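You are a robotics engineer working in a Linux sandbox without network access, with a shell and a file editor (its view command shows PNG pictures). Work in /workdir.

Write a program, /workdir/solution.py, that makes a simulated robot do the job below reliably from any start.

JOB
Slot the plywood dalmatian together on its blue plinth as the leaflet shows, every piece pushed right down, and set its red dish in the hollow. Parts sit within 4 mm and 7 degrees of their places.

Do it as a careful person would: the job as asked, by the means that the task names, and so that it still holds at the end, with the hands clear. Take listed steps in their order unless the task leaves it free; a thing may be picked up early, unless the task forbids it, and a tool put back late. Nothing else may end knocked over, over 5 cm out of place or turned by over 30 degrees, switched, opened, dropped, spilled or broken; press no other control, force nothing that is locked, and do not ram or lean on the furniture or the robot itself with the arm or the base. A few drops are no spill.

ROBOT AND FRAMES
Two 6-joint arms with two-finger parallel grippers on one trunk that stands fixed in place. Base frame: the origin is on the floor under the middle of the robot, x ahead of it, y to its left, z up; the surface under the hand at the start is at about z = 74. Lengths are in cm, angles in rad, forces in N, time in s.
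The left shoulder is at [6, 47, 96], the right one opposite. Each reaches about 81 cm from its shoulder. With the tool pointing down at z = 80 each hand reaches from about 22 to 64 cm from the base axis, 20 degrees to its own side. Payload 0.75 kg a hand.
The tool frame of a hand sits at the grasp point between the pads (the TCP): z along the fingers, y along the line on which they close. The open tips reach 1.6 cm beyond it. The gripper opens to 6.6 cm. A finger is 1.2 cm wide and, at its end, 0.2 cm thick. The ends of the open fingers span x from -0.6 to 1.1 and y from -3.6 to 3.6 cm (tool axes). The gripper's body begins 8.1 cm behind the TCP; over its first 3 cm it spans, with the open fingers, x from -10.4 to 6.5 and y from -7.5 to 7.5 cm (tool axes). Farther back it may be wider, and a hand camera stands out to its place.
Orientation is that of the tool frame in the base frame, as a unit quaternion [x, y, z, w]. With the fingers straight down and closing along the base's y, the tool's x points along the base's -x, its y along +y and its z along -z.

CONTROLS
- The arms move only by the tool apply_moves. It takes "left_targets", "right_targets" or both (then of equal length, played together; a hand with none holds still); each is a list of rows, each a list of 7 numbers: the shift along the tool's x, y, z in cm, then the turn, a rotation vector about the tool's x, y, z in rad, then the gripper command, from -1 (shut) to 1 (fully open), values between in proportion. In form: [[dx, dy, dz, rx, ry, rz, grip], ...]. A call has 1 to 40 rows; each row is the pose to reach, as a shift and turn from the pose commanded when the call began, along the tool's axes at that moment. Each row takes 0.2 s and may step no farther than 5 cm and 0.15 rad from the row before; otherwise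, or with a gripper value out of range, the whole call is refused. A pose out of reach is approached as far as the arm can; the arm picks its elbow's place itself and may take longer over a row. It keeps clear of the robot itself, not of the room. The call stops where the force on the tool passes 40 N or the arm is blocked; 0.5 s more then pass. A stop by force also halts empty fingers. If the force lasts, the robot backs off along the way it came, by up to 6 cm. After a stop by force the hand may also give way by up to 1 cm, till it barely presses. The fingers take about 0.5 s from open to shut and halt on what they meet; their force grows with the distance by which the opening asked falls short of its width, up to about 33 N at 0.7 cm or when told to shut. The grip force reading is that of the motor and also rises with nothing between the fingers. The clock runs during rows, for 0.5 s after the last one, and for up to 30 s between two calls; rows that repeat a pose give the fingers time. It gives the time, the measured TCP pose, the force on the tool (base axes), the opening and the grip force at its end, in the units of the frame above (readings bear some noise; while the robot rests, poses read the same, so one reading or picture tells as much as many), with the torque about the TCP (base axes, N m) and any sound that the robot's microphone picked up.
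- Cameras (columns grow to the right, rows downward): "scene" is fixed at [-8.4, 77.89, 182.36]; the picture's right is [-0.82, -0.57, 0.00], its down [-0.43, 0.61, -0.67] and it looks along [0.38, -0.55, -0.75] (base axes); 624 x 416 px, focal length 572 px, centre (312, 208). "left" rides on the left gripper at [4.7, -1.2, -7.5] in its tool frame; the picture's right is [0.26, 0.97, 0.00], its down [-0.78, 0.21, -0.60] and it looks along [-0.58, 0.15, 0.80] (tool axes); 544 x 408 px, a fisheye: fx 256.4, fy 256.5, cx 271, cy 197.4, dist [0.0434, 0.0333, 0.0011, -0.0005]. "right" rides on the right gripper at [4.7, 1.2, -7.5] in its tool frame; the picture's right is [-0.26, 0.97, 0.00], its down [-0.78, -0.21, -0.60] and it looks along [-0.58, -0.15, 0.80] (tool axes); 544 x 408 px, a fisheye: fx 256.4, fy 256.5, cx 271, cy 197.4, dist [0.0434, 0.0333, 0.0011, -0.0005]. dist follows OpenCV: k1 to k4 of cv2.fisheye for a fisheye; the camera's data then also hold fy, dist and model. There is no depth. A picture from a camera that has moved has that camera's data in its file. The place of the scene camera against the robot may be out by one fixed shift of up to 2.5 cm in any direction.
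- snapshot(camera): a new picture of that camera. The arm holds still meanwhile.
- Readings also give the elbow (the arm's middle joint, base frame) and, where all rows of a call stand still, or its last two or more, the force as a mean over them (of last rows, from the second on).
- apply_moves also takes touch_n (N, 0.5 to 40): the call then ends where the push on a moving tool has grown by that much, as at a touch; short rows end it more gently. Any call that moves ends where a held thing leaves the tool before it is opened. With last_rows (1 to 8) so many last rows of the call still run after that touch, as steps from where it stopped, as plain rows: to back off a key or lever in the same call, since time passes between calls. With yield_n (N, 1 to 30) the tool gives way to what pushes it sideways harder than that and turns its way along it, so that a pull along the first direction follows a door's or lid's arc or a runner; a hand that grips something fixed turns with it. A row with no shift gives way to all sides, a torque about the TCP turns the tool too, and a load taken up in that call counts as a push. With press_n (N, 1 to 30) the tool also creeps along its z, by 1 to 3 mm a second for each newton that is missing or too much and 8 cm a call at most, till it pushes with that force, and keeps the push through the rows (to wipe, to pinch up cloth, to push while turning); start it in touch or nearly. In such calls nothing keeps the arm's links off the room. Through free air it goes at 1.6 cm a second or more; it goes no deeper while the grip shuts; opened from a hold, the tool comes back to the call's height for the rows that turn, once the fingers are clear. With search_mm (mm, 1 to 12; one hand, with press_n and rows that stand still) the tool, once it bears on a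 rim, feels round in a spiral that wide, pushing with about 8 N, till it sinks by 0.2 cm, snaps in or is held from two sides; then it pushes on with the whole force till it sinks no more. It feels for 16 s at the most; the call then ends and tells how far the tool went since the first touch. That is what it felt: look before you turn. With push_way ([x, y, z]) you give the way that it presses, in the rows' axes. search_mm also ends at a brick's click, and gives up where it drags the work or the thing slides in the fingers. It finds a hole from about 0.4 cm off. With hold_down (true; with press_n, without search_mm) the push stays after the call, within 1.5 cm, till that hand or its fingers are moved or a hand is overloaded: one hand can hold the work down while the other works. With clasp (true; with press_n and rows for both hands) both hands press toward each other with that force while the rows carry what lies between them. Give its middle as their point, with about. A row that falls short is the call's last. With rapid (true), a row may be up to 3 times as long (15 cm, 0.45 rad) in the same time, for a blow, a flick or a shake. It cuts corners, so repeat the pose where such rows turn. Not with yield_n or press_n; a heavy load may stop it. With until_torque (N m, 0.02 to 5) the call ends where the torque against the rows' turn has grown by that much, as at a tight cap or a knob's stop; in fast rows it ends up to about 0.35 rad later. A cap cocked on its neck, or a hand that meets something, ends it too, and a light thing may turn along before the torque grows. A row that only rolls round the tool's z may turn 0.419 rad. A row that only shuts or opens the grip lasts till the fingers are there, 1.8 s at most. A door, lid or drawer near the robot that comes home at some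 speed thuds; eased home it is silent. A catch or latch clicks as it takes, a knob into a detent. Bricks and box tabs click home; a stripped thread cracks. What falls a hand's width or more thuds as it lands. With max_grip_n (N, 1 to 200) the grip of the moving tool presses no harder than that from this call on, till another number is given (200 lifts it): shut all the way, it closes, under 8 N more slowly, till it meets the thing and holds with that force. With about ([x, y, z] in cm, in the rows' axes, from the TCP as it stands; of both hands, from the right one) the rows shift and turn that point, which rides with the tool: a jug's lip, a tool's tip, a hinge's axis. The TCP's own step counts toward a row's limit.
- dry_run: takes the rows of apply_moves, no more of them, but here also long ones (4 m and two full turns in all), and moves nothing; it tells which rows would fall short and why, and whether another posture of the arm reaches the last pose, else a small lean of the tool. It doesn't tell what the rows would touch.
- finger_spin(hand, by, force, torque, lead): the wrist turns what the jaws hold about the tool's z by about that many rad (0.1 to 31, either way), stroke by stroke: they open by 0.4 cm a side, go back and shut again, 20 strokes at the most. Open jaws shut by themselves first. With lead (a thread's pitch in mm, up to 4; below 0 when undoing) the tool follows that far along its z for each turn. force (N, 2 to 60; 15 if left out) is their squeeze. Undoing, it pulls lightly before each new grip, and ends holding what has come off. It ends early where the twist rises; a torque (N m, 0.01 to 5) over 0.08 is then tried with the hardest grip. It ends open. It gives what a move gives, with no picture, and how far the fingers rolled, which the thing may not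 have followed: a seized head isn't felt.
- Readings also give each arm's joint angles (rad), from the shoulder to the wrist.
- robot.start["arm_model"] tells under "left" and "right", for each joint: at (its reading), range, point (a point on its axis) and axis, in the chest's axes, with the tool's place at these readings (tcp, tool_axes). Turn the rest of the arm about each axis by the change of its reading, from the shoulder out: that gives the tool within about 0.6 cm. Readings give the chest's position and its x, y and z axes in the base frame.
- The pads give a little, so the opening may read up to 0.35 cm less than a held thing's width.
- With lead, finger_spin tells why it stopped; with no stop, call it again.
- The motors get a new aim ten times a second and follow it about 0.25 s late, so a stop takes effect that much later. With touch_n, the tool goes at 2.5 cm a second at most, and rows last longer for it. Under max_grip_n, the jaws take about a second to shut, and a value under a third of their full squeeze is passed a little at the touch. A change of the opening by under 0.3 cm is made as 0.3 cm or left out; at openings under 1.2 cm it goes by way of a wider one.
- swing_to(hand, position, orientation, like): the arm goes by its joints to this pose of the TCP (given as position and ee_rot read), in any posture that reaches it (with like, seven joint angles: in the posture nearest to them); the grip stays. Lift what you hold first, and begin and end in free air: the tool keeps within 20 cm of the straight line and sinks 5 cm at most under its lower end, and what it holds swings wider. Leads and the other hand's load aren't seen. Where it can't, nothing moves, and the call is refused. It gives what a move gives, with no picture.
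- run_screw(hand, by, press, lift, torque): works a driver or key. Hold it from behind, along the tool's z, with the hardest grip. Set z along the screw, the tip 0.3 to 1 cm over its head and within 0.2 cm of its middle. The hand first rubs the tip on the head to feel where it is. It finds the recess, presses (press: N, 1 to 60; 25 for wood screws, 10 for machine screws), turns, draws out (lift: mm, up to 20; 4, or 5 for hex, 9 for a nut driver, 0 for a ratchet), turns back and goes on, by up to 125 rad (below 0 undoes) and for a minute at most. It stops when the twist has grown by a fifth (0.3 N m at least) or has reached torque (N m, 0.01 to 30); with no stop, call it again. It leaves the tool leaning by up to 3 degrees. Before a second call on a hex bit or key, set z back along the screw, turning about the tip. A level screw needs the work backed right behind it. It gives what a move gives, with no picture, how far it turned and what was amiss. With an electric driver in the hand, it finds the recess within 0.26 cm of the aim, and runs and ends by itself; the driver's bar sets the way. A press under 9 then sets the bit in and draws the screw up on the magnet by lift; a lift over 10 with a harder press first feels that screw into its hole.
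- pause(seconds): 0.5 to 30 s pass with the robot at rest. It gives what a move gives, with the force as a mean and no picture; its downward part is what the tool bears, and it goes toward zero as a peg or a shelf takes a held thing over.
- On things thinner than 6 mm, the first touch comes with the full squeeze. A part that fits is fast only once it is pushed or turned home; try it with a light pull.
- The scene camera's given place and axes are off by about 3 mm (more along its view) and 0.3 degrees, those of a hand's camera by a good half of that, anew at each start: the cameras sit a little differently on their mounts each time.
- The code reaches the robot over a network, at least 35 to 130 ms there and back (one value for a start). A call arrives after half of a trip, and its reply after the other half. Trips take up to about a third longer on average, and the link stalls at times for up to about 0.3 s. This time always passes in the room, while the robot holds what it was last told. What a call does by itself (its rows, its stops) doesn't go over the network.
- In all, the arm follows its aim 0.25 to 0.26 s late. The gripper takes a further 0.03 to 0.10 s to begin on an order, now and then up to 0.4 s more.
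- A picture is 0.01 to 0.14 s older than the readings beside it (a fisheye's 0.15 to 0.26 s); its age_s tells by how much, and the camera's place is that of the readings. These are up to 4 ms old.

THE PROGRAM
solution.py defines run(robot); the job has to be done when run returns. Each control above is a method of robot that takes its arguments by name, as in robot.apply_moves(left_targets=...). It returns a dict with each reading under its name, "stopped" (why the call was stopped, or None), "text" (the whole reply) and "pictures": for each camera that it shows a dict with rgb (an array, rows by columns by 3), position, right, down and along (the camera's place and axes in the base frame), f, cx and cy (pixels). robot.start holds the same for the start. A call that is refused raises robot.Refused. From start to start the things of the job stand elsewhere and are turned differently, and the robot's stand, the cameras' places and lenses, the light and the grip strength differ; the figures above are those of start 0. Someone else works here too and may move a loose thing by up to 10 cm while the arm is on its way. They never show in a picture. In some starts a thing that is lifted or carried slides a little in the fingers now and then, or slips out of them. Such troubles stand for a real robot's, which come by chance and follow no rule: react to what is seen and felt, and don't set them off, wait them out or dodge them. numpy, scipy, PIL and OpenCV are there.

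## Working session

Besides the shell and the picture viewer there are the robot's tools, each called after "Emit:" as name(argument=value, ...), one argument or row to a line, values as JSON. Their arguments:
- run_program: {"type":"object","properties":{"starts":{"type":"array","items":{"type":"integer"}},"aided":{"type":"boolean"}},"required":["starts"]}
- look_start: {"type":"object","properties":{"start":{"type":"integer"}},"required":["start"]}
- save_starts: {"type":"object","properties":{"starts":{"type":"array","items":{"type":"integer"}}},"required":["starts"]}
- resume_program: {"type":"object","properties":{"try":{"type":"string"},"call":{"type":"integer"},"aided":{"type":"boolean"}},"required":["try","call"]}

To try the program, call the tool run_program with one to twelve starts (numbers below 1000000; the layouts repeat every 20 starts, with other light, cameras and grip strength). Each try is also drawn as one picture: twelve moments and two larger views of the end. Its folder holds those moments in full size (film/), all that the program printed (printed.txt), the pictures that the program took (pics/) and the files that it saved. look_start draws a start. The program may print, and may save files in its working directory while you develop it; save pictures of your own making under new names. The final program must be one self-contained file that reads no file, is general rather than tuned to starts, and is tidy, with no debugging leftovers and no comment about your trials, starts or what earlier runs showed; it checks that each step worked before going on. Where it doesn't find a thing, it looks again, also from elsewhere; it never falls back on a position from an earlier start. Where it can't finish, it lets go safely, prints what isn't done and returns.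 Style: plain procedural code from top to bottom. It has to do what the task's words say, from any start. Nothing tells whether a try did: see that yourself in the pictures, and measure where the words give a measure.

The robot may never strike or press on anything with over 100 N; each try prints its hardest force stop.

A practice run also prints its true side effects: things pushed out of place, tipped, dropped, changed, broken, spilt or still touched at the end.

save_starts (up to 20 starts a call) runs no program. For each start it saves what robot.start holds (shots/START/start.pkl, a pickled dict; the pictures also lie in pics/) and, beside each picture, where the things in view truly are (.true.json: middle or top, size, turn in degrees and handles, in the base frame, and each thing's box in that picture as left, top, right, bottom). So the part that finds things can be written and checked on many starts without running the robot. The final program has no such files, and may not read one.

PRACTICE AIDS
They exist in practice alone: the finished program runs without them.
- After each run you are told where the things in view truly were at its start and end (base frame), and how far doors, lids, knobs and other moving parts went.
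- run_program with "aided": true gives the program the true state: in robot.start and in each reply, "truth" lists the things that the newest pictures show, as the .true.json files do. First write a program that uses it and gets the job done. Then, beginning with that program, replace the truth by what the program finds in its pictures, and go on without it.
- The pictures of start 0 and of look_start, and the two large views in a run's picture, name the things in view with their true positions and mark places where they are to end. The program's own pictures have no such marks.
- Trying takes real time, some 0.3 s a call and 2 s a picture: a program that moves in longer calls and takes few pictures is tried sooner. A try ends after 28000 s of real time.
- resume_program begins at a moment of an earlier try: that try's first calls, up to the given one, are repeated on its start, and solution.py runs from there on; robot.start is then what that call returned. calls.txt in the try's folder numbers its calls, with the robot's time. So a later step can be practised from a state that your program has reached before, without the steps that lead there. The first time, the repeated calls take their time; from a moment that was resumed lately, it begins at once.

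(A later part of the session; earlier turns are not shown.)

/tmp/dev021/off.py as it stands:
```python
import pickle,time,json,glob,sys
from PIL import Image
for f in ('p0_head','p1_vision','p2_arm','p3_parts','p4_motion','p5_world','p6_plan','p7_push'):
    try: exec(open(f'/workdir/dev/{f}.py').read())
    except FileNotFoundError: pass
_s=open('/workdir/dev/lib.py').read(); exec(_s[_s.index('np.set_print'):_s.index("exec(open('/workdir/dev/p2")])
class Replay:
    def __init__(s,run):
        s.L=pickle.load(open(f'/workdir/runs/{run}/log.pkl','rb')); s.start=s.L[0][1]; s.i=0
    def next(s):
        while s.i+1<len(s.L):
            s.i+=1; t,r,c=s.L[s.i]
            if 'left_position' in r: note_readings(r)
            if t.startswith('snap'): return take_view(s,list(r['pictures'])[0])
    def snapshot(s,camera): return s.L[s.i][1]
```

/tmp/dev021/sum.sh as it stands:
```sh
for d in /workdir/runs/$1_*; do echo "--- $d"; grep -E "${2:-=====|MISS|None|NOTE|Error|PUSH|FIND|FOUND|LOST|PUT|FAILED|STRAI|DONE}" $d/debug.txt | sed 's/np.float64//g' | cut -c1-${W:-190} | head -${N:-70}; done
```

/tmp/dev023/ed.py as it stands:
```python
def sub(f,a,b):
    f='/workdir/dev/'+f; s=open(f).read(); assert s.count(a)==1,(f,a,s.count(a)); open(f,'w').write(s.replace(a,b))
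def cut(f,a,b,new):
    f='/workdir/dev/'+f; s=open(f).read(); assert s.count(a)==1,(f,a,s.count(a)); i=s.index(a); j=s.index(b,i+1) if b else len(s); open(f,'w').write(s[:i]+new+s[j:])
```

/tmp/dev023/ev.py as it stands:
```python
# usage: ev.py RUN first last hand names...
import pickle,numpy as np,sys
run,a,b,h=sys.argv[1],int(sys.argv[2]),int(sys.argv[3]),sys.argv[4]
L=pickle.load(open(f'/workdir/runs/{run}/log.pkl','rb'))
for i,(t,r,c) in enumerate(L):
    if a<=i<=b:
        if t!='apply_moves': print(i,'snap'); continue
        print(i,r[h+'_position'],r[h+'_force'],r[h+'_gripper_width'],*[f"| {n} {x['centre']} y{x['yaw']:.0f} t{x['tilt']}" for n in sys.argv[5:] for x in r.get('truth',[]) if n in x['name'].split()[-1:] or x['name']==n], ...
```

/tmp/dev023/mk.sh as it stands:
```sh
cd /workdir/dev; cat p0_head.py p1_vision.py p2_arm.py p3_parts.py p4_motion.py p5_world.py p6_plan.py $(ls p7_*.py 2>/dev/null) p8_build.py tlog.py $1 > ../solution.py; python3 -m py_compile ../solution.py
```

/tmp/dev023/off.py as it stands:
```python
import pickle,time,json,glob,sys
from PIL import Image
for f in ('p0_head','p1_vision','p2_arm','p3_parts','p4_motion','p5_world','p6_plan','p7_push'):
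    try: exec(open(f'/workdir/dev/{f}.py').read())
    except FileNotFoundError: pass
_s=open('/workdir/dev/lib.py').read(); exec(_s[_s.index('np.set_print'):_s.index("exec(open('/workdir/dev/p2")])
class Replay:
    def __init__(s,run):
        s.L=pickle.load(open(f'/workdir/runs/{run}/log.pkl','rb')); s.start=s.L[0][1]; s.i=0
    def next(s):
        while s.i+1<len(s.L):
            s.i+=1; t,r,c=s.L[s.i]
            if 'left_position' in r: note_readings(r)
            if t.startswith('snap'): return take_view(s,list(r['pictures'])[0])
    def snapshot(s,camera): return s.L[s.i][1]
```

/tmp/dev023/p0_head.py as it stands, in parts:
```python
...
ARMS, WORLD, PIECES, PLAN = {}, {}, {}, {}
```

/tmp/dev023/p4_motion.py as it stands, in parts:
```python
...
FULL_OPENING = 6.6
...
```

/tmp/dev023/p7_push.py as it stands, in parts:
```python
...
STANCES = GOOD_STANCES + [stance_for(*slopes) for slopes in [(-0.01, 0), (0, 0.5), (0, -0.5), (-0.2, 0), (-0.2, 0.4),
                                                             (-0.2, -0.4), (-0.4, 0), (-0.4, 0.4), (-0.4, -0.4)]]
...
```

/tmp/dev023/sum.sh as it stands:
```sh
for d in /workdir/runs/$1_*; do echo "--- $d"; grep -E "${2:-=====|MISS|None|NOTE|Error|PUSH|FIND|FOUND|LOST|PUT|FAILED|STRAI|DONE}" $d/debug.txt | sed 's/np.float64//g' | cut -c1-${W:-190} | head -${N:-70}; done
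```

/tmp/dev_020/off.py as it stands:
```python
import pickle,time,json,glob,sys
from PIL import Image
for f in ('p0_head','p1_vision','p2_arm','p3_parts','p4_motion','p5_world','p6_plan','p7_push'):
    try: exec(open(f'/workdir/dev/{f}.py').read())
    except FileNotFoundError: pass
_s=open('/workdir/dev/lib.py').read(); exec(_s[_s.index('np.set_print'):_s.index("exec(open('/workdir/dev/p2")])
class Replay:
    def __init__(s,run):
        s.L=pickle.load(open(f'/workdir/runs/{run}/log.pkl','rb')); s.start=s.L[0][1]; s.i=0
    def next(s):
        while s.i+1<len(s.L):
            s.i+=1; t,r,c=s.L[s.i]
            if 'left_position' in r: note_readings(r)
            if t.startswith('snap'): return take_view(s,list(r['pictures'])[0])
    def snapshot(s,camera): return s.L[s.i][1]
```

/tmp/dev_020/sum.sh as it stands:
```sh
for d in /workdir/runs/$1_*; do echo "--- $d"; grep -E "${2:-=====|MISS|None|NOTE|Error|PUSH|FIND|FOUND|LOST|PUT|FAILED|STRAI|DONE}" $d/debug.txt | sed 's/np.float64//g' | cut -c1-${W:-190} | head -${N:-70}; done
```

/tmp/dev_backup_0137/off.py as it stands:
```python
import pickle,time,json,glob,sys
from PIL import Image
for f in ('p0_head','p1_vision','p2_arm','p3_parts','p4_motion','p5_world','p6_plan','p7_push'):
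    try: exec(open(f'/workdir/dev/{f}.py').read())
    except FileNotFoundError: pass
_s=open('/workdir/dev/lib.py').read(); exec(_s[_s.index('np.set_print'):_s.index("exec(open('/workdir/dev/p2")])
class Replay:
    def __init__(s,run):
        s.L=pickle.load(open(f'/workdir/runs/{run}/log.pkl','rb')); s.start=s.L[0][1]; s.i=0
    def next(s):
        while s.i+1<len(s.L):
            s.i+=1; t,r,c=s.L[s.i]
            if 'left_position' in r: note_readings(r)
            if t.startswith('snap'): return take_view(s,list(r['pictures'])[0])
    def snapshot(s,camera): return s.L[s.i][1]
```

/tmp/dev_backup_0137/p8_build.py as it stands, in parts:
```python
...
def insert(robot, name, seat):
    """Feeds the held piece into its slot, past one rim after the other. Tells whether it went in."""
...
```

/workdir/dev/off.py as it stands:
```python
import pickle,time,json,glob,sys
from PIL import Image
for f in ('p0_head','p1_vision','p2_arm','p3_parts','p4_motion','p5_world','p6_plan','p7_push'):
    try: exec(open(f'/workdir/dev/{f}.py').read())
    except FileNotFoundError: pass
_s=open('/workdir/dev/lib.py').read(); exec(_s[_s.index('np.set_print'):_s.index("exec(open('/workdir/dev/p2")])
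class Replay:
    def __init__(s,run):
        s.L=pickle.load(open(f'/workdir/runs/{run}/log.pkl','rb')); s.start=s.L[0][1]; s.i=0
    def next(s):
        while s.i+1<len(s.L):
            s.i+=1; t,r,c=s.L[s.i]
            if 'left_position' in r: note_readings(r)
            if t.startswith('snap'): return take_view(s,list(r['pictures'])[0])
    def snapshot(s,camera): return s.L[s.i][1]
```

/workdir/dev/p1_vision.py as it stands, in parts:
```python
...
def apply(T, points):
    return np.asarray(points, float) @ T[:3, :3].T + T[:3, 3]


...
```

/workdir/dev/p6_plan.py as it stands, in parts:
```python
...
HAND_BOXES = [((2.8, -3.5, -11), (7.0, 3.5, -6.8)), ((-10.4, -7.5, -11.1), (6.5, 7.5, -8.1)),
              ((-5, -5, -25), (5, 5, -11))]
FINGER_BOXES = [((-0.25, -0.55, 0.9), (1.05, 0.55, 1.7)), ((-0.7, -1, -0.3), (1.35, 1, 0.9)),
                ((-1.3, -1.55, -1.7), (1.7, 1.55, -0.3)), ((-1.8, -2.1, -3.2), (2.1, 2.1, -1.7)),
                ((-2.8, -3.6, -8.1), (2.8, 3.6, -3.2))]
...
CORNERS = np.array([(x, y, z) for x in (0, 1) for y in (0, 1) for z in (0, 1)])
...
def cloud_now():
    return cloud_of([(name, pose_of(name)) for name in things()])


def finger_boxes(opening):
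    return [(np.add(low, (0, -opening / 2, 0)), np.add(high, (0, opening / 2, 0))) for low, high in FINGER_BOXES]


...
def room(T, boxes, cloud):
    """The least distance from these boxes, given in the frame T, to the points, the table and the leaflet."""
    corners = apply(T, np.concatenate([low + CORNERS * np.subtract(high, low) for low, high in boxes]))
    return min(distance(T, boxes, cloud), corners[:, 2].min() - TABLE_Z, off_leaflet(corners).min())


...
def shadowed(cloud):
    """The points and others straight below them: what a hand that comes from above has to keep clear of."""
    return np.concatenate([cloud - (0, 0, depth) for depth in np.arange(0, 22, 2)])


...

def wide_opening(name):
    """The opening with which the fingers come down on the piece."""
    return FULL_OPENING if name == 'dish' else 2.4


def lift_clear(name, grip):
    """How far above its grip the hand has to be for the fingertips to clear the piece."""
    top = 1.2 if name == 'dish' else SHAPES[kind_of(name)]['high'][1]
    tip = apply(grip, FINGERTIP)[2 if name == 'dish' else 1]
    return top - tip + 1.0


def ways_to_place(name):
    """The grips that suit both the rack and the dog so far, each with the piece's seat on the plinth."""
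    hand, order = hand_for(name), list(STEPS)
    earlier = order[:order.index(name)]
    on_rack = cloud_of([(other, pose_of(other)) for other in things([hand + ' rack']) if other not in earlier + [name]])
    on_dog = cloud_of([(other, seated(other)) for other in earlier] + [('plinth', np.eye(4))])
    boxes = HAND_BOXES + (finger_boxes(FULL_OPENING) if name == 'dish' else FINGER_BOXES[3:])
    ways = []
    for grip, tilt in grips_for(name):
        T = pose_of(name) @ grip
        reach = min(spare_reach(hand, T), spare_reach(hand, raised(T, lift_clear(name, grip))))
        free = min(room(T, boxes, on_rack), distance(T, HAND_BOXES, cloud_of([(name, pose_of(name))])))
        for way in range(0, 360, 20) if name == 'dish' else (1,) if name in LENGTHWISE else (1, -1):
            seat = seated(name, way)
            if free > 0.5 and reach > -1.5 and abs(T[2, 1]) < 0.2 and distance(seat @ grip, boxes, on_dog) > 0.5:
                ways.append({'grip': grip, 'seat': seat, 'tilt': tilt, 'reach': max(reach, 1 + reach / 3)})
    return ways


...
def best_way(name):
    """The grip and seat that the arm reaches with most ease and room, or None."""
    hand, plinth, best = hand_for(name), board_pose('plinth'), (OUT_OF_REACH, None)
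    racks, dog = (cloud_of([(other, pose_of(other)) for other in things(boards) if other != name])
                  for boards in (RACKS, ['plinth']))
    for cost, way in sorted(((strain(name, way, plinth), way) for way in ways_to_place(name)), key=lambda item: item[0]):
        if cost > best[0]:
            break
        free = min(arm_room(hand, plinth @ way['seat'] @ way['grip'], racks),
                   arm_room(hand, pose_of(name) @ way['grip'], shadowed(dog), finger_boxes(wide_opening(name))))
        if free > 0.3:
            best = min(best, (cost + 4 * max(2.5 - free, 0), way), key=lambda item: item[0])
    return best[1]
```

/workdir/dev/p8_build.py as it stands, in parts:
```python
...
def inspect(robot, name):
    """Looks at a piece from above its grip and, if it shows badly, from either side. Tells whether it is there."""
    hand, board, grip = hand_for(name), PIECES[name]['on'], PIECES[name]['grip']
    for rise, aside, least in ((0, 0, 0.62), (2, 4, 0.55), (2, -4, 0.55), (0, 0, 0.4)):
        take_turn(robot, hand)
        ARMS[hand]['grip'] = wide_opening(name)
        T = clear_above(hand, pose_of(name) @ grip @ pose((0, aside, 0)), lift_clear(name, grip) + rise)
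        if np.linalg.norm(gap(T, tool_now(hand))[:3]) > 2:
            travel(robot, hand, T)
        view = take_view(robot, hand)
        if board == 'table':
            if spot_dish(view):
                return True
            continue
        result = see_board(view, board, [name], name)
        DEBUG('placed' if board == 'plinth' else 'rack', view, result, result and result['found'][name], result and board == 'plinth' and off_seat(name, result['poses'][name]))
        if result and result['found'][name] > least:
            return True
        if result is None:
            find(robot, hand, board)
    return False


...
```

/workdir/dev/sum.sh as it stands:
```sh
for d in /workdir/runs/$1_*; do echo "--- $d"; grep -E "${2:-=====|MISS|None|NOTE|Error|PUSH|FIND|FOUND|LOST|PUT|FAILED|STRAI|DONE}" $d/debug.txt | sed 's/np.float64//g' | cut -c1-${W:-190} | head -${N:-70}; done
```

Emit:
run_program(
  starts=[3,4,9,10],
  aided=true,
)

```text
start 3: the program ran to its end; ended at 136 s after 59 calls; force stops 0; side effects: none; picture: runs/024_start3/film.png
truly, at the start (base frame, cm): blue dog plinth middle [41.6, 0.6, 75.4], turned 2.0 degrees; hind legs middle [46.8, 38.7, 80.7], turned -90.0 degrees; front legs middle [46.8, 30.5, 80.7], turned -90.0 degrees; rump middle [46.8, 23.3, 77.9], turned -90.0 degrees; large rib middle [39.3, 38.7, 78.2], turned -90.0 degrees; small rib middle [39.3, 30.7, 77.4], turned -90.0 degrees; large rib middle [39.3, 23.5, 78.2], turned -90.0 degrees; black ears middle [31.8, 38.7, 77.3], turned -90.0 degrees; large rib middle [31.8, 30.5, 78.2], turned -90.0 degrees; small rib middle [31.8, 23.3, 77.4], turned -90.0 degrees; backbone middle [47.2, -29.6, 78.4], turned -94.0 degrees; dog head middle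 [40.2, -22.9, 78.5], turned -94.0 degrees; dog tail middle [39.6, -31.2, 78.5], turned -94.0 degrees; red collar middle [39.1, -37.5, 77.7], turned -94.0 degrees; plywood bone middle [32.8, -22.3, 76.7], turned -94.0 degrees; toy dog dish middle [32.8, -33.5, 76.4], turned -94.0 degrees
truly, at the end (base frame, cm): blue dog plinth middle [33.0, -0.8, 75.4], turned 36.0 degrees; hind legs middle [46.8, 38.7, 80.7], turned -90.0 degrees; front legs middle [46.8, 30.5, 80.7], turned -90.0 degrees; rump middle [46.8, 23.3, 77.9], turned -90.0 degrees; large rib middle [39.3, 38.7, 78.2], turned -90.0 degrees; small rib middle [39.3, 30.7, 77.4], turned -90.0 degrees; large rib middle [39.3, 23.5, 78.2], turned -90.0 degrees; black ears middle [31.8, 38.7, 77.3], turned -90.0 degrees; large rib middle [31.8, 30.5, 78.2], turned -90.0 degrees; small rib middle [31.8, 23.3, 77.4], turned -90.0 degrees; backbone middle [47.2, -29.6, 78.4], turned -94.0 degrees; dog head middle [40.2, -22.9, 78.5], turned -94.0 degrees; dog tail middle [39.6, -31.2, 78.5], turned -94.0 degrees; red collar middle [39.1, -37.5, 77.7], turned -94.0 degrees; plywood bone middle [32.8, -22.3, 76.7], turned -94.0 degrees; toy dog dish middle [32.8, -33.5, 76.4], turned -94.0 degrees

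start 4: the program ran to its end; ended at 410 s after 180 calls; force stops 1, the hardest at 40 N; side effects: none; picture: runs/024_start4/film.png
truly, at the start (base frame, cm): blue dog plinth middle [47.6, 11.5, 75.4], turned -98.0 degrees; hind legs middle [51.8, 48.7, 80.7], turned -90.0 degrees; front legs middle [51.8, 40.5, 80.7], turned -90.0 degrees; rump middle [51.8, 33.3, 77.9], turned -90.0 degrees; large rib middle [44.3, 48.7, 78.2], turned -90.0 degrees; small rib middle [44.3, 40.7, 77.4], turned -90.0 degrees; large rib middle [44.3, 33.5, 78.2], turned -90.0 degrees; black ears middle [36.8, 48.7, 77.3], turned -90.0 degrees; large rib middle [36.8, 40.5, 78.2], turned -90.0 degrees; small rib middle [36.8, 33.3, 77.4], turned -90.0 degrees; backbone middle [55.1, -20.2, 78.4], turned -83.0 degrees; dog head middle [46.9, -14.9, 78.5], turned -83.0 degrees; dog tail middle [47.9, -23.3, 78.5], turned -83.0 degrees; red collar middle [48.6, -29.5, 77.7], turned -83.0 degrees; plywood bone middle [39.5, -15.8, 76.7], turned -83.0 degrees; toy dog dish middle [41.7, -26.8, 76.4], turned -83.0 degrees
truly, at the end (base frame, cm): blue dog plinth middle [35.2, -1.9, 75.3], turned -1.0 degrees; hind legs middle [51.8, 48.7, 80.7], turned -90.0 degrees; front legs middle [51.8, 40.5, 80.7], turned -90.0 degrees; large rib middle [44.3, 48.7, 78.2], turned -90.0 degrees; small rib middle [44.3, 40.7, 77.4], turned -90.0 degrees; large rib middle [44.3, 33.5, 78.2], turned -90.0 degrees; black ears middle [36.8, 48.7, 77.3], turned -90.0 degrees; large rib middle [36.8, 40.5, 78.2], turned -90.0 degrees; small rib middle [36.8, 33.3, 77.4], turned -90.0 degrees; backbone middle [55.1, -20.2, 78.4], turned -83.0 degrees; dog head middle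 [46.9, -14.9, 78.5], turned -83.0 degrees; dog tail middle [47.9, -23.3, 78.5], turned -83.0 degrees; red collar middle [48.6, -29.5, 77.7], turned -83.0 degrees; plywood bone middle [39.5, -15.8, 76.7], turned -83.0 degrees; toy dog dish middle [41.7, -26.8, 76.4], turned -83.0 degrees; backbone holder middle [46.8, -21.2, 75.2], turned -83.0 degrees

start 9: the program ran to its end; ended at 187 s after 92 calls; force stops 0; side effects: none; picture: runs/024_start9/film.png
truly, at the start (base frame, cm): blue dog plinth middle [35.9, 9.0, 75.4], turned -79.0 degrees; hind legs middle [46.8, 48.7, 80.7], turned -90.0 degrees; front legs middle [46.8, 40.5, 80.7], turned -90.0 degrees; rump middle [46.8, 33.3, 77.9], turned -90.0 degrees; large rib middle [39.3, 48.6, 78.2], turned -90.0 degrees; small rib middle [39.3, 40.7, 77.4], turned -90.0 degrees; large rib middle [39.3, 33.4, 78.2], turned -90.0 degrees; black ears middle [31.8, 48.7, 77.3], turned -90.0 degrees; large rib middle [31.8, 40.4, 78.2], turned -90.0 degrees; small rib middle [31.8, 33.3, 77.4], turned -90.0 degrees; backbone middle [49.2, -22.4, 78.4], turned -96.0 degrees; dog head middle [42.4, -15.5, 78.5], turned -96.0 degrees; dog tail middle [41.5, -23.8, 78.5], turned -96.0 degrees; red collar middle [40.9, -30.0, 77.7], turned -96.0 degrees; plywood bone middle [34.9, -14.7, 76.7], turned -96.0 degrees; toy dog dish middle [34.7, -26.0, 76.4], turned -96.0 degrees
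truly, at the end (base frame, cm): blue dog plinth middle [32.1, -0.7, 75.4], turned 1.0 degrees; rump middle [46.8, 33.3, 77.9], turned -90.0 degrees; large rib middle [39.3, 48.6, 78.2], turned -90.0 degrees; small rib middle [39.3, 40.7, 77.4], turned -90.0 degrees; large rib middle [39.3, 33.4, 78.2], turned -90.0 degrees; black ears middle [31.8, 48.7, 77.3], turned -90.0 degrees; large rib middle [31.8, 40.4, 78.2], turned -90.0 degrees; small rib middle [31.8, 33.3, 77.4], turned -90.0 degrees; backbone middle [49.2, -22.4, 78.4], turned -96.0 degrees; dog head middle [42.4, -15.5, 78.5], turned -96.0 degrees; dog tail middle [41.5, -23.8, 78.5], turned -96.0 degrees; red collar middle [40.9, -30.0, 77.7], turned -96.0 degrees; plywood bone middle [34.9, -14.7, 76.7], turned -96.0 degrees; toy dog dish middle [34.7, -26.0, 76.4], turned -96.0 degrees; backbone holder middle [40.9, -21.6, 75.2], turned -96.0 degrees; rib holder middle [38.5, 41.5, 75.2], turned -90.0 degrees

start 10: the program ran to its end; ended at 153 s after 72 calls; force stops 0; side effects: none; picture: runs/024_start10/film.png
truly, at the start (base frame, cm): blue dog plinth middle [43.4, 5.7, 75.4], turned -15.0 degrees; hind legs middle [51.8, 48.7, 80.7], turned -90.0 degrees; front legs middle [51.8, 40.5, 80.7], turned -90.0 degrees; rump middle [51.8, 33.3, 77.9], turned -90.0 degrees; large rib middle [44.3, 48.6, 78.2], turned -90.0 degrees; small rib middle [44.3, 40.7, 77.4], turned -90.0 degrees; large rib middle [44.3, 33.4, 78.2], turned -90.0 degrees; black ears middle [36.8, 48.7, 77.3], turned -90.0 degrees; large rib middle [36.8, 40.4, 78.2], turned -90.0 degrees; small rib middle [36.8, 33.3, 77.4], turned -90.0 degrees; backbone middle [51.8, -19.5, 78.4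], turned -90.0 degrees; dog head middle [44.3, -13.3, 78.5], turned -90.0 degrees; dog tail middle [44.3, -21.7, 78.5], turned -90.0 degrees; red collar middle [44.3, -27.9, 77.7], turned -90.0 degrees; plywood bone middle [36.8, -13.3, 76.7], turned -90.0 degrees; toy dog dish middle [37.7, -24.5, 76.4], turned -90.0 degrees
truly, at the end (base frame, cm): blue dog plinth middle [36.2, 0.1, 75.4], turned 11.0 degrees; hind legs middle [51.8, 48.7, 80.7], turned -90.0 degrees; front legs middle [51.8, 40.5, 80.7], turned -90.0 degrees; rump middle [51.8, 33.3, 77.9], turned -90.0 degrees; large rib middle [44.3, 48.6, 78.2], turned -90.0 degrees; small rib middle [44.3, 40.7, 77.4], turned -90.0 degrees; large rib middle [44.3, 33.4, 78.2], turned -90.0 degrees; black ears middle [36.8, 48.7, 77.3], turned -90.0 degrees; large rib middle [36.8, 40.4, 78.2], turned -90.0 degrees; small rib middle [36.8, 33.3, 77.4], turned -90.0 degrees; backbone middle [51.8, -19.5, 78.4], turned -90.0 degrees; dog head middle [44.3, -13.3, 78.5], turned -90.0 degrees; dog tail middle [44.3, -21.7, 78.5], turned -90.0 degrees; red collar middle [44.3, -27.9, 77.7], turned -90.0 degrees; plywood bone middle [36.8, -13.3, 76.7], turned -90.0 degrees; toy dog dish middle [37.7, -24.5, 76.4], turned -90.0 degrees
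```

```bash
cd /workdir && N=30 W=200 sh dev/sum.sh 024 "=====|NOTE|PUSH|Error|NO DISH|DROPPED|advance|GAVE|FIND"
```

```text
--- /workdir/runs/024_start10
PUSH 33 left ((-13.3, 6.5, 90), (3.75)) [0] [ 43.39   6.01 345.11] [ 0.52 -3.7  16.  ] [ 0.93 -3.92 16.45] [2.51]
PUSH 50 left ((15, 5.2, 0), (6.75)) [26] [ 43.27   1.84 361.33] [-6.7  -0.7  11.92] [-5.67 -1.01 10.02] [0.49]
PUSH 61 left ((15, -2.6, 0), (1.5)) [23] [ 37.72   0.72 371.49] [-1.5   0.02 -1.4 ] [-0.52 -0.11 -0.28] [0.45]
PUSH 72 left ((15, -2.6, 0), (1.5)) [23] [ 37.2    0.55 371.28] [-1.5   0.02 -1.4 ] [-0.94 -0.13 -0.6 ] [0.42]
===== dish None 152.50 73
===== dish None 152.50 73
===== dish None 152.50 73
===== dish None 152.50 73
===== dish None 152.50 73
===== dish None 152.50 73
NO DISH
--- /workdir/runs/024_start3
PUSH 33 right ((13.3, -6.5, -90), (3.75)) [2] [41.01  0.41  2.25] [-0.52  3.7  16.  ] [-0.1   3.78 16.73] [0.94]
FIND plinth [32.19 -0.3  36.09]
PUSH 59 left ((15, 5.2, 0), (9.75)) [25] [40.8   4.18 18.87] [-9.6  -1.45 17.22] [-9.56 -2.04 16.96] [0.95]
===== dish None 135.60 60
===== dish None 135.60 60
===== dish None 135.60 60
===== dish None 135.60 60
===== dish None 135.60 60
===== dish None 135.60 60
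NO DISH
--- /workdir/runs/024_start4
PUSH 45 left ((-13.3, 6.5, 90), (10.5)) [24] [ 47.64  11.45 261.83] [ 3.9  -9.46 44.79] [ 3.57 -9.58 41.82] [3.12]
PUSH 57 left ((13.3, -6.5, -90), (3.0)) [2] [ 37.76   9.3  303.76] [-0.33  2.98 12.8 ] [-0.21  3.06 13.14] [3.31]
PUSH 75 left ((-10, 6.5, 90), (6.0)) [2] [ 40.02  11.12 316.97] [ 1.14 -5.85 22.05] [ 0.67 -6.02 22.98] [0.58]
NOTE 83 stopped in row 4 (left hand): the force on the tool passed its limit at 40 N (the readings are from after the stop); the commanded pose is now the measured one ['stopped in row 4 (left hand): 
FIND plinth [ 35.65   3.93 350.01]
PUSH 88 left ((-13.3, 6.5, 90), (8.25)) [8] [ 36.26   6.2  339.95] [ 2.45 -7.74 35.19] [ 0.31 -2.72 11.05] [0.28]
PUSH 108 left ((-13.3, 6.5, 90), (6.0)) [21] [ 35.61   3.56 350.93] [ 1.32 -5.8  25.59] [ 0.42 -6.71 21.01] [-0.55]
PUSH 123 right ((-13.3, -6.5, -90), (3.0)) [7] [ 34.69  -3.28 372.09] [  0.33   2.98 -12.8 ] [  0.05   2.92 -12.92] [-0.46]
PUSH 132 right ((2, -6.5, -90), (0.75)) [0] [ 34.24  -0.55 358.98] [-0.    0.75  0.69] [ 0.14  1.06 -1.49] [-0.38]
PUSH 142 right ((7, -6.5, -90), (0.75)) [3] [ 34.47   0.69 357.78] [-0.01  0.75  2.15] [0.04 0.94 3.08] [-0.05]
PUSH 155 left ((0, 6.5, 90), (3.75)) [0] [ 34.73   1.61 360.71] [-0.   -3.75  0.  ] [ 0.49 -4.07  7.57] [-0.]
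===== dish None 331.50 156
PUSH 167 right ((-13.3, -6.5, -90), (1.5)) [7] [ 35.26  -2.42 368.49] [ 0.08  1.5  -6.4 ] [ 0.01  1.51 -6.02] [0.28]
PUSH 180 left ((7, 6.5, 90), (0.75)) [0] [ 35.08  -1.16 361.85] [-0.01 -0.75 -2.15] [-0.17 -0.94 -2.86] [0.25]
===== dish None 409.60 181
===== dish None 409.60 181
===== dish None 409.60 181
===== dish None 409.60 181
===== dish None 409.60 181
NO DISH
--- /workdir/runs/024_start9
FIND plinth [ 35.91   8.81 280.86]
PUSH 32 left ((-15, 0, 180), (1.5)) [0] [ 30.    10.42 278.65] [ 1.5 -0.   0. ] [1.39 0.01 0.05] [2.81]
PUSH 54 left ((10, -6.5, -90), (9.0)) [19] [ 30.05   8.78 278.74] [-2.53  8.51 33.08] [-2.3   8.96 30.21] [1.09]
PUSH 76 left ((-10, 6.5, 90), (9.0)) [2] [ 38.19  12.36 309.09] [ 2.53 -8.51 33.08] [ 2.35 -8.55 33.93] [1.3]
PUSH 92 left ((-7, 6.5, 90), (6.0)) [2] [ 32.94   4.99 342.81] [ 0.89 -5.91 17.21] [ 0.87 -5.94 17.6 ] [1.41]
===== dish None 187.20 93
===== dish None 187.20 93
===== dish None 187.20 93
===== dish None 187.20 93
===== dish None 187.20 93
===== dish None 187.20 93
NO DISH
```

```bash
cd /workdir && python3 - <<'E'
import sys; sys.path.insert(0,'/workdir/dev')
from ed import *
sub('p6_plan.py',"""    boxes = HAND_BOXES + (finger_boxes(FULL_OPENING) if name == 'dish' else FINGER_BOXES[3:])
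    ways = []""","""    boxes = HAND_BOXES + FINGER_BOXES[3:]
    ways = []""")
sub('p6_plan.py',"shadowed(dog), finger_boxes(wide_opening(name))))","shadowed(dog)))")
sub('p6_plan.py',"""        for way in range(0, 360, 20) if name == 'dish'""","""        if PIECES[name]['on'] == 'table':
            free = min(free, room(T, finger_boxes(FULL_OPENING), shadowed(cloud_now())) + 0.5, 5 - 20 * abs(T[2, 1]))
        for way in range(0, 360, 20) if name == 'dish'""")
sub('p6_plan.py',"and abs(T[2, 1]) < 0.2 and","and")
cut('p6_plan.py','def wide_opening(name):','def lift_clear','')
sub('p8_build.py',"ARMS[hand]['grip'] = wide_opening(name)","ARMS[hand]['grip'] = FULL_OPENING if name == 'dish' else 2.4")
E
sh dev/mk.sh t5.py; grep -n -B14 -A6 "NOTE 83" runs/024_start4/debug.txt | cut -c1-220; python3 dev/ev.py 024_start4 74 90 left plinth holder; grep survey runs/024_start4/debug.txt -A3
```

```text
33-   shove [-0.35 -0.31 -0.26] [-2.92 -1.32] [7.9, 1.0, -0.5]
34-   shove [-0.12 -0.03 -0.26] [-3.28 -1.31] [6.7, 1.5, -0.6]
35-   shove [ 0.    0.04 -0.27] [-3.3  -1.19] [3.8, 1.2, -1.7]
36-   shove [-0.11 -0.09 -0.28] [-3.55 -1.35] [8.6, -0.3, -1.6]
37-   shove [ 0.03 -0.06 -0.3 ] [-3.42 -1.53] [7.2, 1.2, -1.9]
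38-   shove [-0.    0.06 -0.3 ] [-3.47 -1.35] [6.8, -0.2, -1.0]
39-   shove [ 0.03  0.01 -0.32] [-3.4  -1.35] [7.5, 1.3, 0.0]
40-   shove [ 0.1  0.  -0.3] [-3.12 -1.41] [5.3, 1.8, 0.3]
41-   shove [ 0.11  0.05 -0.32] [-2.87 -1.34] [4.8, 0.2, -0.4]
42-PUSH 75 left ((-10, 6.5, 90), np.float64(6.0)) [2] [ 40.02  11.12 316.97] [ 1.14 -5.85 22.05] [ 0.67 -6.02 22.98] [0.58]
43-   shove [-0.11 -0.09 -0.02] [-0.23 -0.22] [-3.1, 4.5, 2.9]
44-   shove [-0.68 -0.51 -0.38] [-1.76 -1.41] [4.9, 3.2, 3.8]
45-   shove [-1.1  -1.03 -0.7 ] [-4.04 -4.05] [6.9, 11.4, 17.4]
46-   shove [-0.47 -0.41 -0.72] [-5.  -5.1] [7.2, 12.7, 17.1]
47:NOTE 83 stopped in row 4 (left hand): the force on the tool passed its limit at 40 N (the readings are from after the stop); the commanded pose is now the measured one ['stopped in row 4 (left hand): the force on the 
48-FIND plinth [ 35.65   3.93 350.01]
49-FOUND #88 [ 35.62   3.54 351.  ]
50-PUSH 88 left ((-13.3, 6.5, 90), np.float64(8.25)) [8] [ 36.26   6.2  339.95] [ 2.45 -7.74 35.19] [ 0.31 -2.72 11.05] [0.28]
51-   shove [-0.01 -0.03 -0.04] [-0.   -0.11] [-5.1, 3.9, 2.0]
52-   shove [-0.43 -0.77 -0.15] [-0.55 -2.37] [-2.0, 11.3, 10.1]
53-   shove [-0.05  0.21 -0.31] [-0.78 -1.67] [-2.3, 9.1, 9.5]
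74 [31.12, 17.33, 89.61] [-0.9, 0.1, -3.8] 0.0 | plinth [36.5, 6.3, 75.4] y-20 t0 
75 snap
76 [27.69, 18.29, 80.31] [1.2, 0.6, 1.3] 0.0 | plinth [36.5, 6.3, 75.4] y-20 t0 
77 snap
78 [27.52, 18.24, 76.85] [1.8, -0.5, 1.2] 0.0 | plinth [36.5, 6.3, 75.4] y-20 t0 
79 [27.33, 17.31, 77.0] [-3.1, 4.5, 2.9] 0.0 | plinth [36.5, 6.3, 75.4] y-20 t0 
80 [27.24, 16.76, 77.37] [4.9, 3.2, 3.8] 0.0 | plinth [36.4, 6.0, 75.4] y-19 t0 
81 [27.06, 16.26, 77.69] [6.9, 11.4, 17.4] 0.0 | plinth [36.4, 5.7, 75.4] y-18 t0 
82 [25.88, 14.6, 77.71] [7.2, 12.7, 17.1] 0.0 | plinth [36.0, 4.8, 75.4] y-14 t0 
83 [24.46, 12.94, 77.44] [0.4, -2.2, -0.8] 0.0 | plinth [35.7, 3.5, 75.4] y-9 t0 STOP
84 [24.2, 14.22, 80.38] [1.6, -0.8, -3.3] 0.0 | plinth [35.7, 3.5, 75.4] y-9 t0 
85 [24.08, 14.42, 89.43] [-0.4, -0.4, -2.8] 0.0 | plinth [35.7, 3.5, 75.4] y-9 t0 
86 snap
87 [29.98, 14.6, 102.83] [3.6, -5.3, 1.5] 0.0 | plinth [35.7, 3.5, 75.4] y-9 t0 
88 snap
89 [24.47, 13.46, 84.31] [0.2, -1.3, 2.3] 0.0 | plinth [35.7, 3.5, 75.4] y-9 t0 
90 [24.46, 13.48, 80.54] [1.2, -0.1, 1.5] 0.0 | plinth [35.7, 3.5, 75.4] y-9 t0 
survey [[ 47.71  11.34 261.8 ]
 [ 43.86  41.42 269.81]
 [ 46.82 -21.42 276.62]] 24.00 62.00
   shove [-0.11 -0.17  0.44] [-0.21 -0.17] [11.6, -5.9, -3.5]
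```

```bash
cd /workdir && cat > /tmp/st.py <<'E'
import glob,re,numpy as np,collections,sys
S=collections.defaultdict(list)
for d in sorted(glob.glob('/workdir/runs/02[1-9]_*')+glob.glob('/workdir/runs/03*_*')):
    sh=[];stop=False
    for l in open(d+'/debug.txt'):
        l=l.replace('np.float64','')
        if 'shove' in l:
            v=[float(x) for x in re.findall(r'-?\d+\.?\d*',l)]; sh.append(v)
        elif 'NOTE' in l and 'stopped in' in l and sh: stop=True
        elif l.startswith('PUSH'):
            m=re.match(r'PUSH (\d+) (\w+) \((.*)\) \[(\d+)\] \[(.*?)\] \[(.*?)\] \[(.*?)\]',l)
            if m and sh:
                a=np.array(sh); plan=np.array(m[6].split(),float); got=np.array(m[7].split(),float)
                S[int(m[4])].append((d[14:],m[1],m[2],np.linalg.norm(plan[:2]),np.linalg.norm((got-plan)[:2]),(got-plan)[2],a[:,2].min(),np.linalg.norm(a[:,3:5],axis=1).max(),a[:,7].max(),stop,m[3]))
            sh=[];stop=False
for k in sorted(S):
    a=np.array([r[3:10] for r in S[k]],float)
    print(k,len(a),'err %.2f'%a[:,1].mean(),'rot %.1f'%abs(a[:,2]).mean(),'z mean %.2f min %.2f'%(a[:,3].mean(),a[:,3].min()),'F %.1f max %.1f'%(a[:,4].mean(),a[:,4].max()),'Fz %.1f max %.1f'%(a[:,5].mean(),a[:,5].max()),'stops',int(a[:,6].sum()))
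    for r in S[k]:
        if r[8]>14 or r[9]: print('      ',r[:3],np.round(r[3:9],1),r[9:])
E
python3 /tmp/st.py; python3 -c "
exec(open('/workdir/dev/off.py').read())
for k,T in enumerate(STANCES):
    hb=apply(T,np.concatenate([low + CORNERS * np.subtract(high, low) for low, high in HAND_BOXES[:2]]))+(0,0,1.5)
    print(k,'tilt',round(np.degrees(np.arccos(-T[2,2]))),'lowest',hb[hb[:,2].argmin()],'y',T[:3,1])
"
```

```text
0 42 err 0.50 rot 1.1 z mean -0.03 min -0.30 F 3.4 max 5.4 Fz 1.6 max 3.3 stops 0
1 4 err 0.47 rot 1.2 z mean -0.14 min -0.22 F 3.9 max 4.4 Fz 1.9 max 4.2 stops 0
2 22 err 0.36 rot 0.9 z mean -0.20 min -0.44 F 3.5 max 4.8 Fz 5.5 max 9.7 stops 0
3 9 err 0.39 rot 0.8 z mean -0.09 min -0.20 F 3.6 max 6.1 Fz 3.5 max 8.1 stops 0
4 3 err 1.04 rot 1.6 z mean -0.70 min -0.82 F 9.0 max 9.7 Fz 13.5 max 16.1 stops 0
       ('021_start0', '44', 'right') [10.2  0.6  2.5 -0.8  8.4 16.1] (False, '(13.3, 6.5, 90), (10.5)')
       ('021_start6', '63', 'left') [ 7.4  0.9  1.  -0.7  8.8 14.8] (False, '(-10, -6.5, -90), (7.5)')
5 7 err 0.49 rot 1.9 z mean -0.59 min -0.70 F 7.8 max 9.8 Fz 12.6 max 20.4 stops 0
       ('021_start13', '106', 'left') [ 8.9  1.3 -5.1 -0.5  9.6 17.7] (False, '(-10, 6.5, 90), (9.0)')
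       ('022_start4', '95', 'left') [11.6  0.5 -1.9 -0.6  9.6 17.8] (False, '(-13.3, 6.5, 90), (12.0)')
       ('023_start4', '99', 'left') [11.6  0.5 -1.9 -0.7  9.8 20.4] (False, '(-13.3, 6.5, 90), (12.0)')
6 4 err 0.46 rot 1.0 z mean -0.01 min -0.09 F 3.7 max 4.8 Fz 3.8 max 4.5 stops 0
7 15 err 0.47 rot 0.9 z mean -0.36 min -0.69 F 4.8 max 7.6 Fz 4.5 max 9.9 stops 0
8 10 err 1.18 rot 4.4 z mean -0.51 min -0.74 F 5.6 max 7.6 Fz 11.1 max 18.9 stops 2
       ('021_start13', '142', 'left') [ 6.   0.7 -2.2 -0.7  6.9 18.9] (False, '(-10, 6.5, 90), (6.0)')
       ('022_start9', '75', 'left') [ 3.7  0.3 -0.3 -0.6  6.4 18.5] (False, '(-13.3, 6.5, 90), (3.75)')
       ('023_start9', '69', 'left') [  4.5   3.5 -14.8  -0.6   4.7  18.6] (True, '(-13.3, 6.5, 90), (4.5)')
       ('024_start4', '88', 'left') [  8.1   5.5 -24.1  -0.7   7.1  17.4] (True, '(-13.3, 6.5, 90), (8.25)')
12 1 err 0.16 rot 0.2 z mean -0.13 min -0.13 F 5.4 max 5.4 Fz 4.6 max 4.6 stops 0
16 1 err 1.00 rot 2.5 z mean -0.72 min -0.72 F 9.0 max 9.0 Fz 11.4 max 11.4 stops 0
17 1 err 0.10 rot 1.7 z mean -0.49 min -0.49 F 4.3 max 4.3 Fz 12.4 max 12.4 stops 0
19 2 err 0.51 rot 1.8 z mean -0.34 min -0.60 F 5.3 max 6.8 Fz 8.1 max 10.0 stops 0
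20 4 err 0.48 rot 0.7 z mean -0.30 min -0.55 F 4.7 max 6.4 Fz 2.9 max 6.8 stops 0
21 5 err 1.24 rot 2.9 z mean -0.61 min -0.88 F 7.3 max 12.1 Fz 10.9 max 16.1 stops 0
       ('021_start13', '53', 'left') [ 7.4  0.7 -2.6 -0.9 12.1 16.1] (False, '(-13.3, 6.5, 90), (7.5)')
22 6 err 0.41 rot 0.8 z mean -0.11 min -0.27 F 5.5 max 7.4 Fz 3.5 max 10.1 stops 0
23 10 err 0.89 rot 1.9 z mean -0.38 min -1.17 F 4.9 max 8.1 Fz 3.1 max 8.1 stops 0
24 2 err 0.68 rot 2.2 z mean -0.77 min -0.91 F 11.0 max 13.1 Fz 13.4 max 17.0 stops 0
       ('024_start4', '45', 'left') [10.2  0.4 -3.  -0.9 13.1 17. ] (False, '(-13.3, 6.5, 90), (10.5)')
25 7 err 0.52 rot 1.2 z mean -0.41 min -0.84 F 8.5 max 14.6 Fz 7.3 max 14.5 stops 0
       ('021_start16', '168', 'right') [ 8.8  0.5  1.8 -0.7 14.6 14.5] (False, '(-13.3, -6.5, -90), (9.0)')
26 8 err 1.21 rot 4.3 z mean -0.84 min -1.17 F 8.2 max 11.4 Fz 4.3 max 8.5 stops 0
27 2 err 0.87 rot 2.4 z mean -0.66 min -1.00 F 11.1 max 15.5 Fz 13.8 max 19.1 stops 0
       ('021_start4', '58', 'left') [10.2  0.7 -4.1 -1.  15.5 19.1] (False, '(-13.3, 6.5, 90), (10.5)')
0 tilt 24 lowest [9.83 3.5  6.52] y [ 0. -1.  0.]
1 tilt 34 lowest [4.66 9.89 4.86] y [ 0.74 -0.67  0.  ]
2 tilt 34 lowest [ 9.86 -5.2   4.86] y [-0.74 -0.67  0.  ]
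3 tilt 14 lowest [8.95 3.5  8.11] y [ 0. -1.  0.]
4 tilt 21 lowest [3.84 9.29 6.99] y [ 0.77 -0.64  0.  ]
5 tilt 21 lowest [ 9.21 -4.81  6.99] y [-0.77 -0.64  0.  ]
6 tilt 37 lowest [10.66  3.5   4.33] y [ 0. -1.  0.]
7 tilt 40 lowest [ 0.27 11.02  3.77] y [ 0.95 -0.3   0.  ]
8 tilt 40 lowest [ 6.96 -8.93  3.77] y [-0.95 -0.3   0.  ]
9 tilt 45 lowest [6.76 9.16 2.84] y [ 0.6 -0.8  0. ]
10 tilt 45 lowest [10.96 -3.56  2.84] y [-0.6 -0.8  0. ]
11 tilt 24 lowest [13.06 -1.49  6.48] y [-0.79 -0.5   0.36]
12 tilt 24 lowest [13.06  1.49  6.48] y [ 0.79 -0.5  -0.36]
13 tilt 24 lowest [14.13  7.63  5.98] y [-0.86  0.34  0.39]
14 tilt 24 lowest [14.13 -7.63  5.98] y [ 0.86  0.34 -0.39]
15 tilt 14 lowest [ 8.76 -3.92  8.17] y [-0.84 -0.5   0.21]
16 tilt 14 lowest [8.76 3.92 8.17] y [ 0.84 -0.5  -0.21]
17 tilt 14 lowest [13.31  7.63  8.35] y [-0.91  0.34  0.23]
18 tilt 14 lowest [13.31 -7.63  8.35] y [ 0.91  0.34 -0.23]
19 tilt 1 lowest [-5.92 -3.5   9.88] y [0. 1. 0.]
20 tilt 27 lowest [-2.64  9.64  6.13] y [1. 0. 0.]
21 tilt 27 lowest [ 4.36 -9.64  6.13] y [-1. -0.  0.]
22 tilt 11 lowest [-7.06 -3.5   8.5 ] y [0. 1. 0.]
23 tilt 24 lowest [-5.95  6.87  6.54] y [0.89 0.45 0.  ]
24 tilt 24 lowest [  0.31 -10.     6.54] y [-0.89  0.45  0.  ]
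25 tilt 22 lowest [-7.86 -3.5   6.91] y [0. 1. 0.]
26 tilt 29 lowest [-7.58  4.5   5.63] y [0.71 0.71 0.  ]
27 tilt 29 lowest [-2.63 -9.45  5.63] y [-0.71  0.71  0.  ]
```

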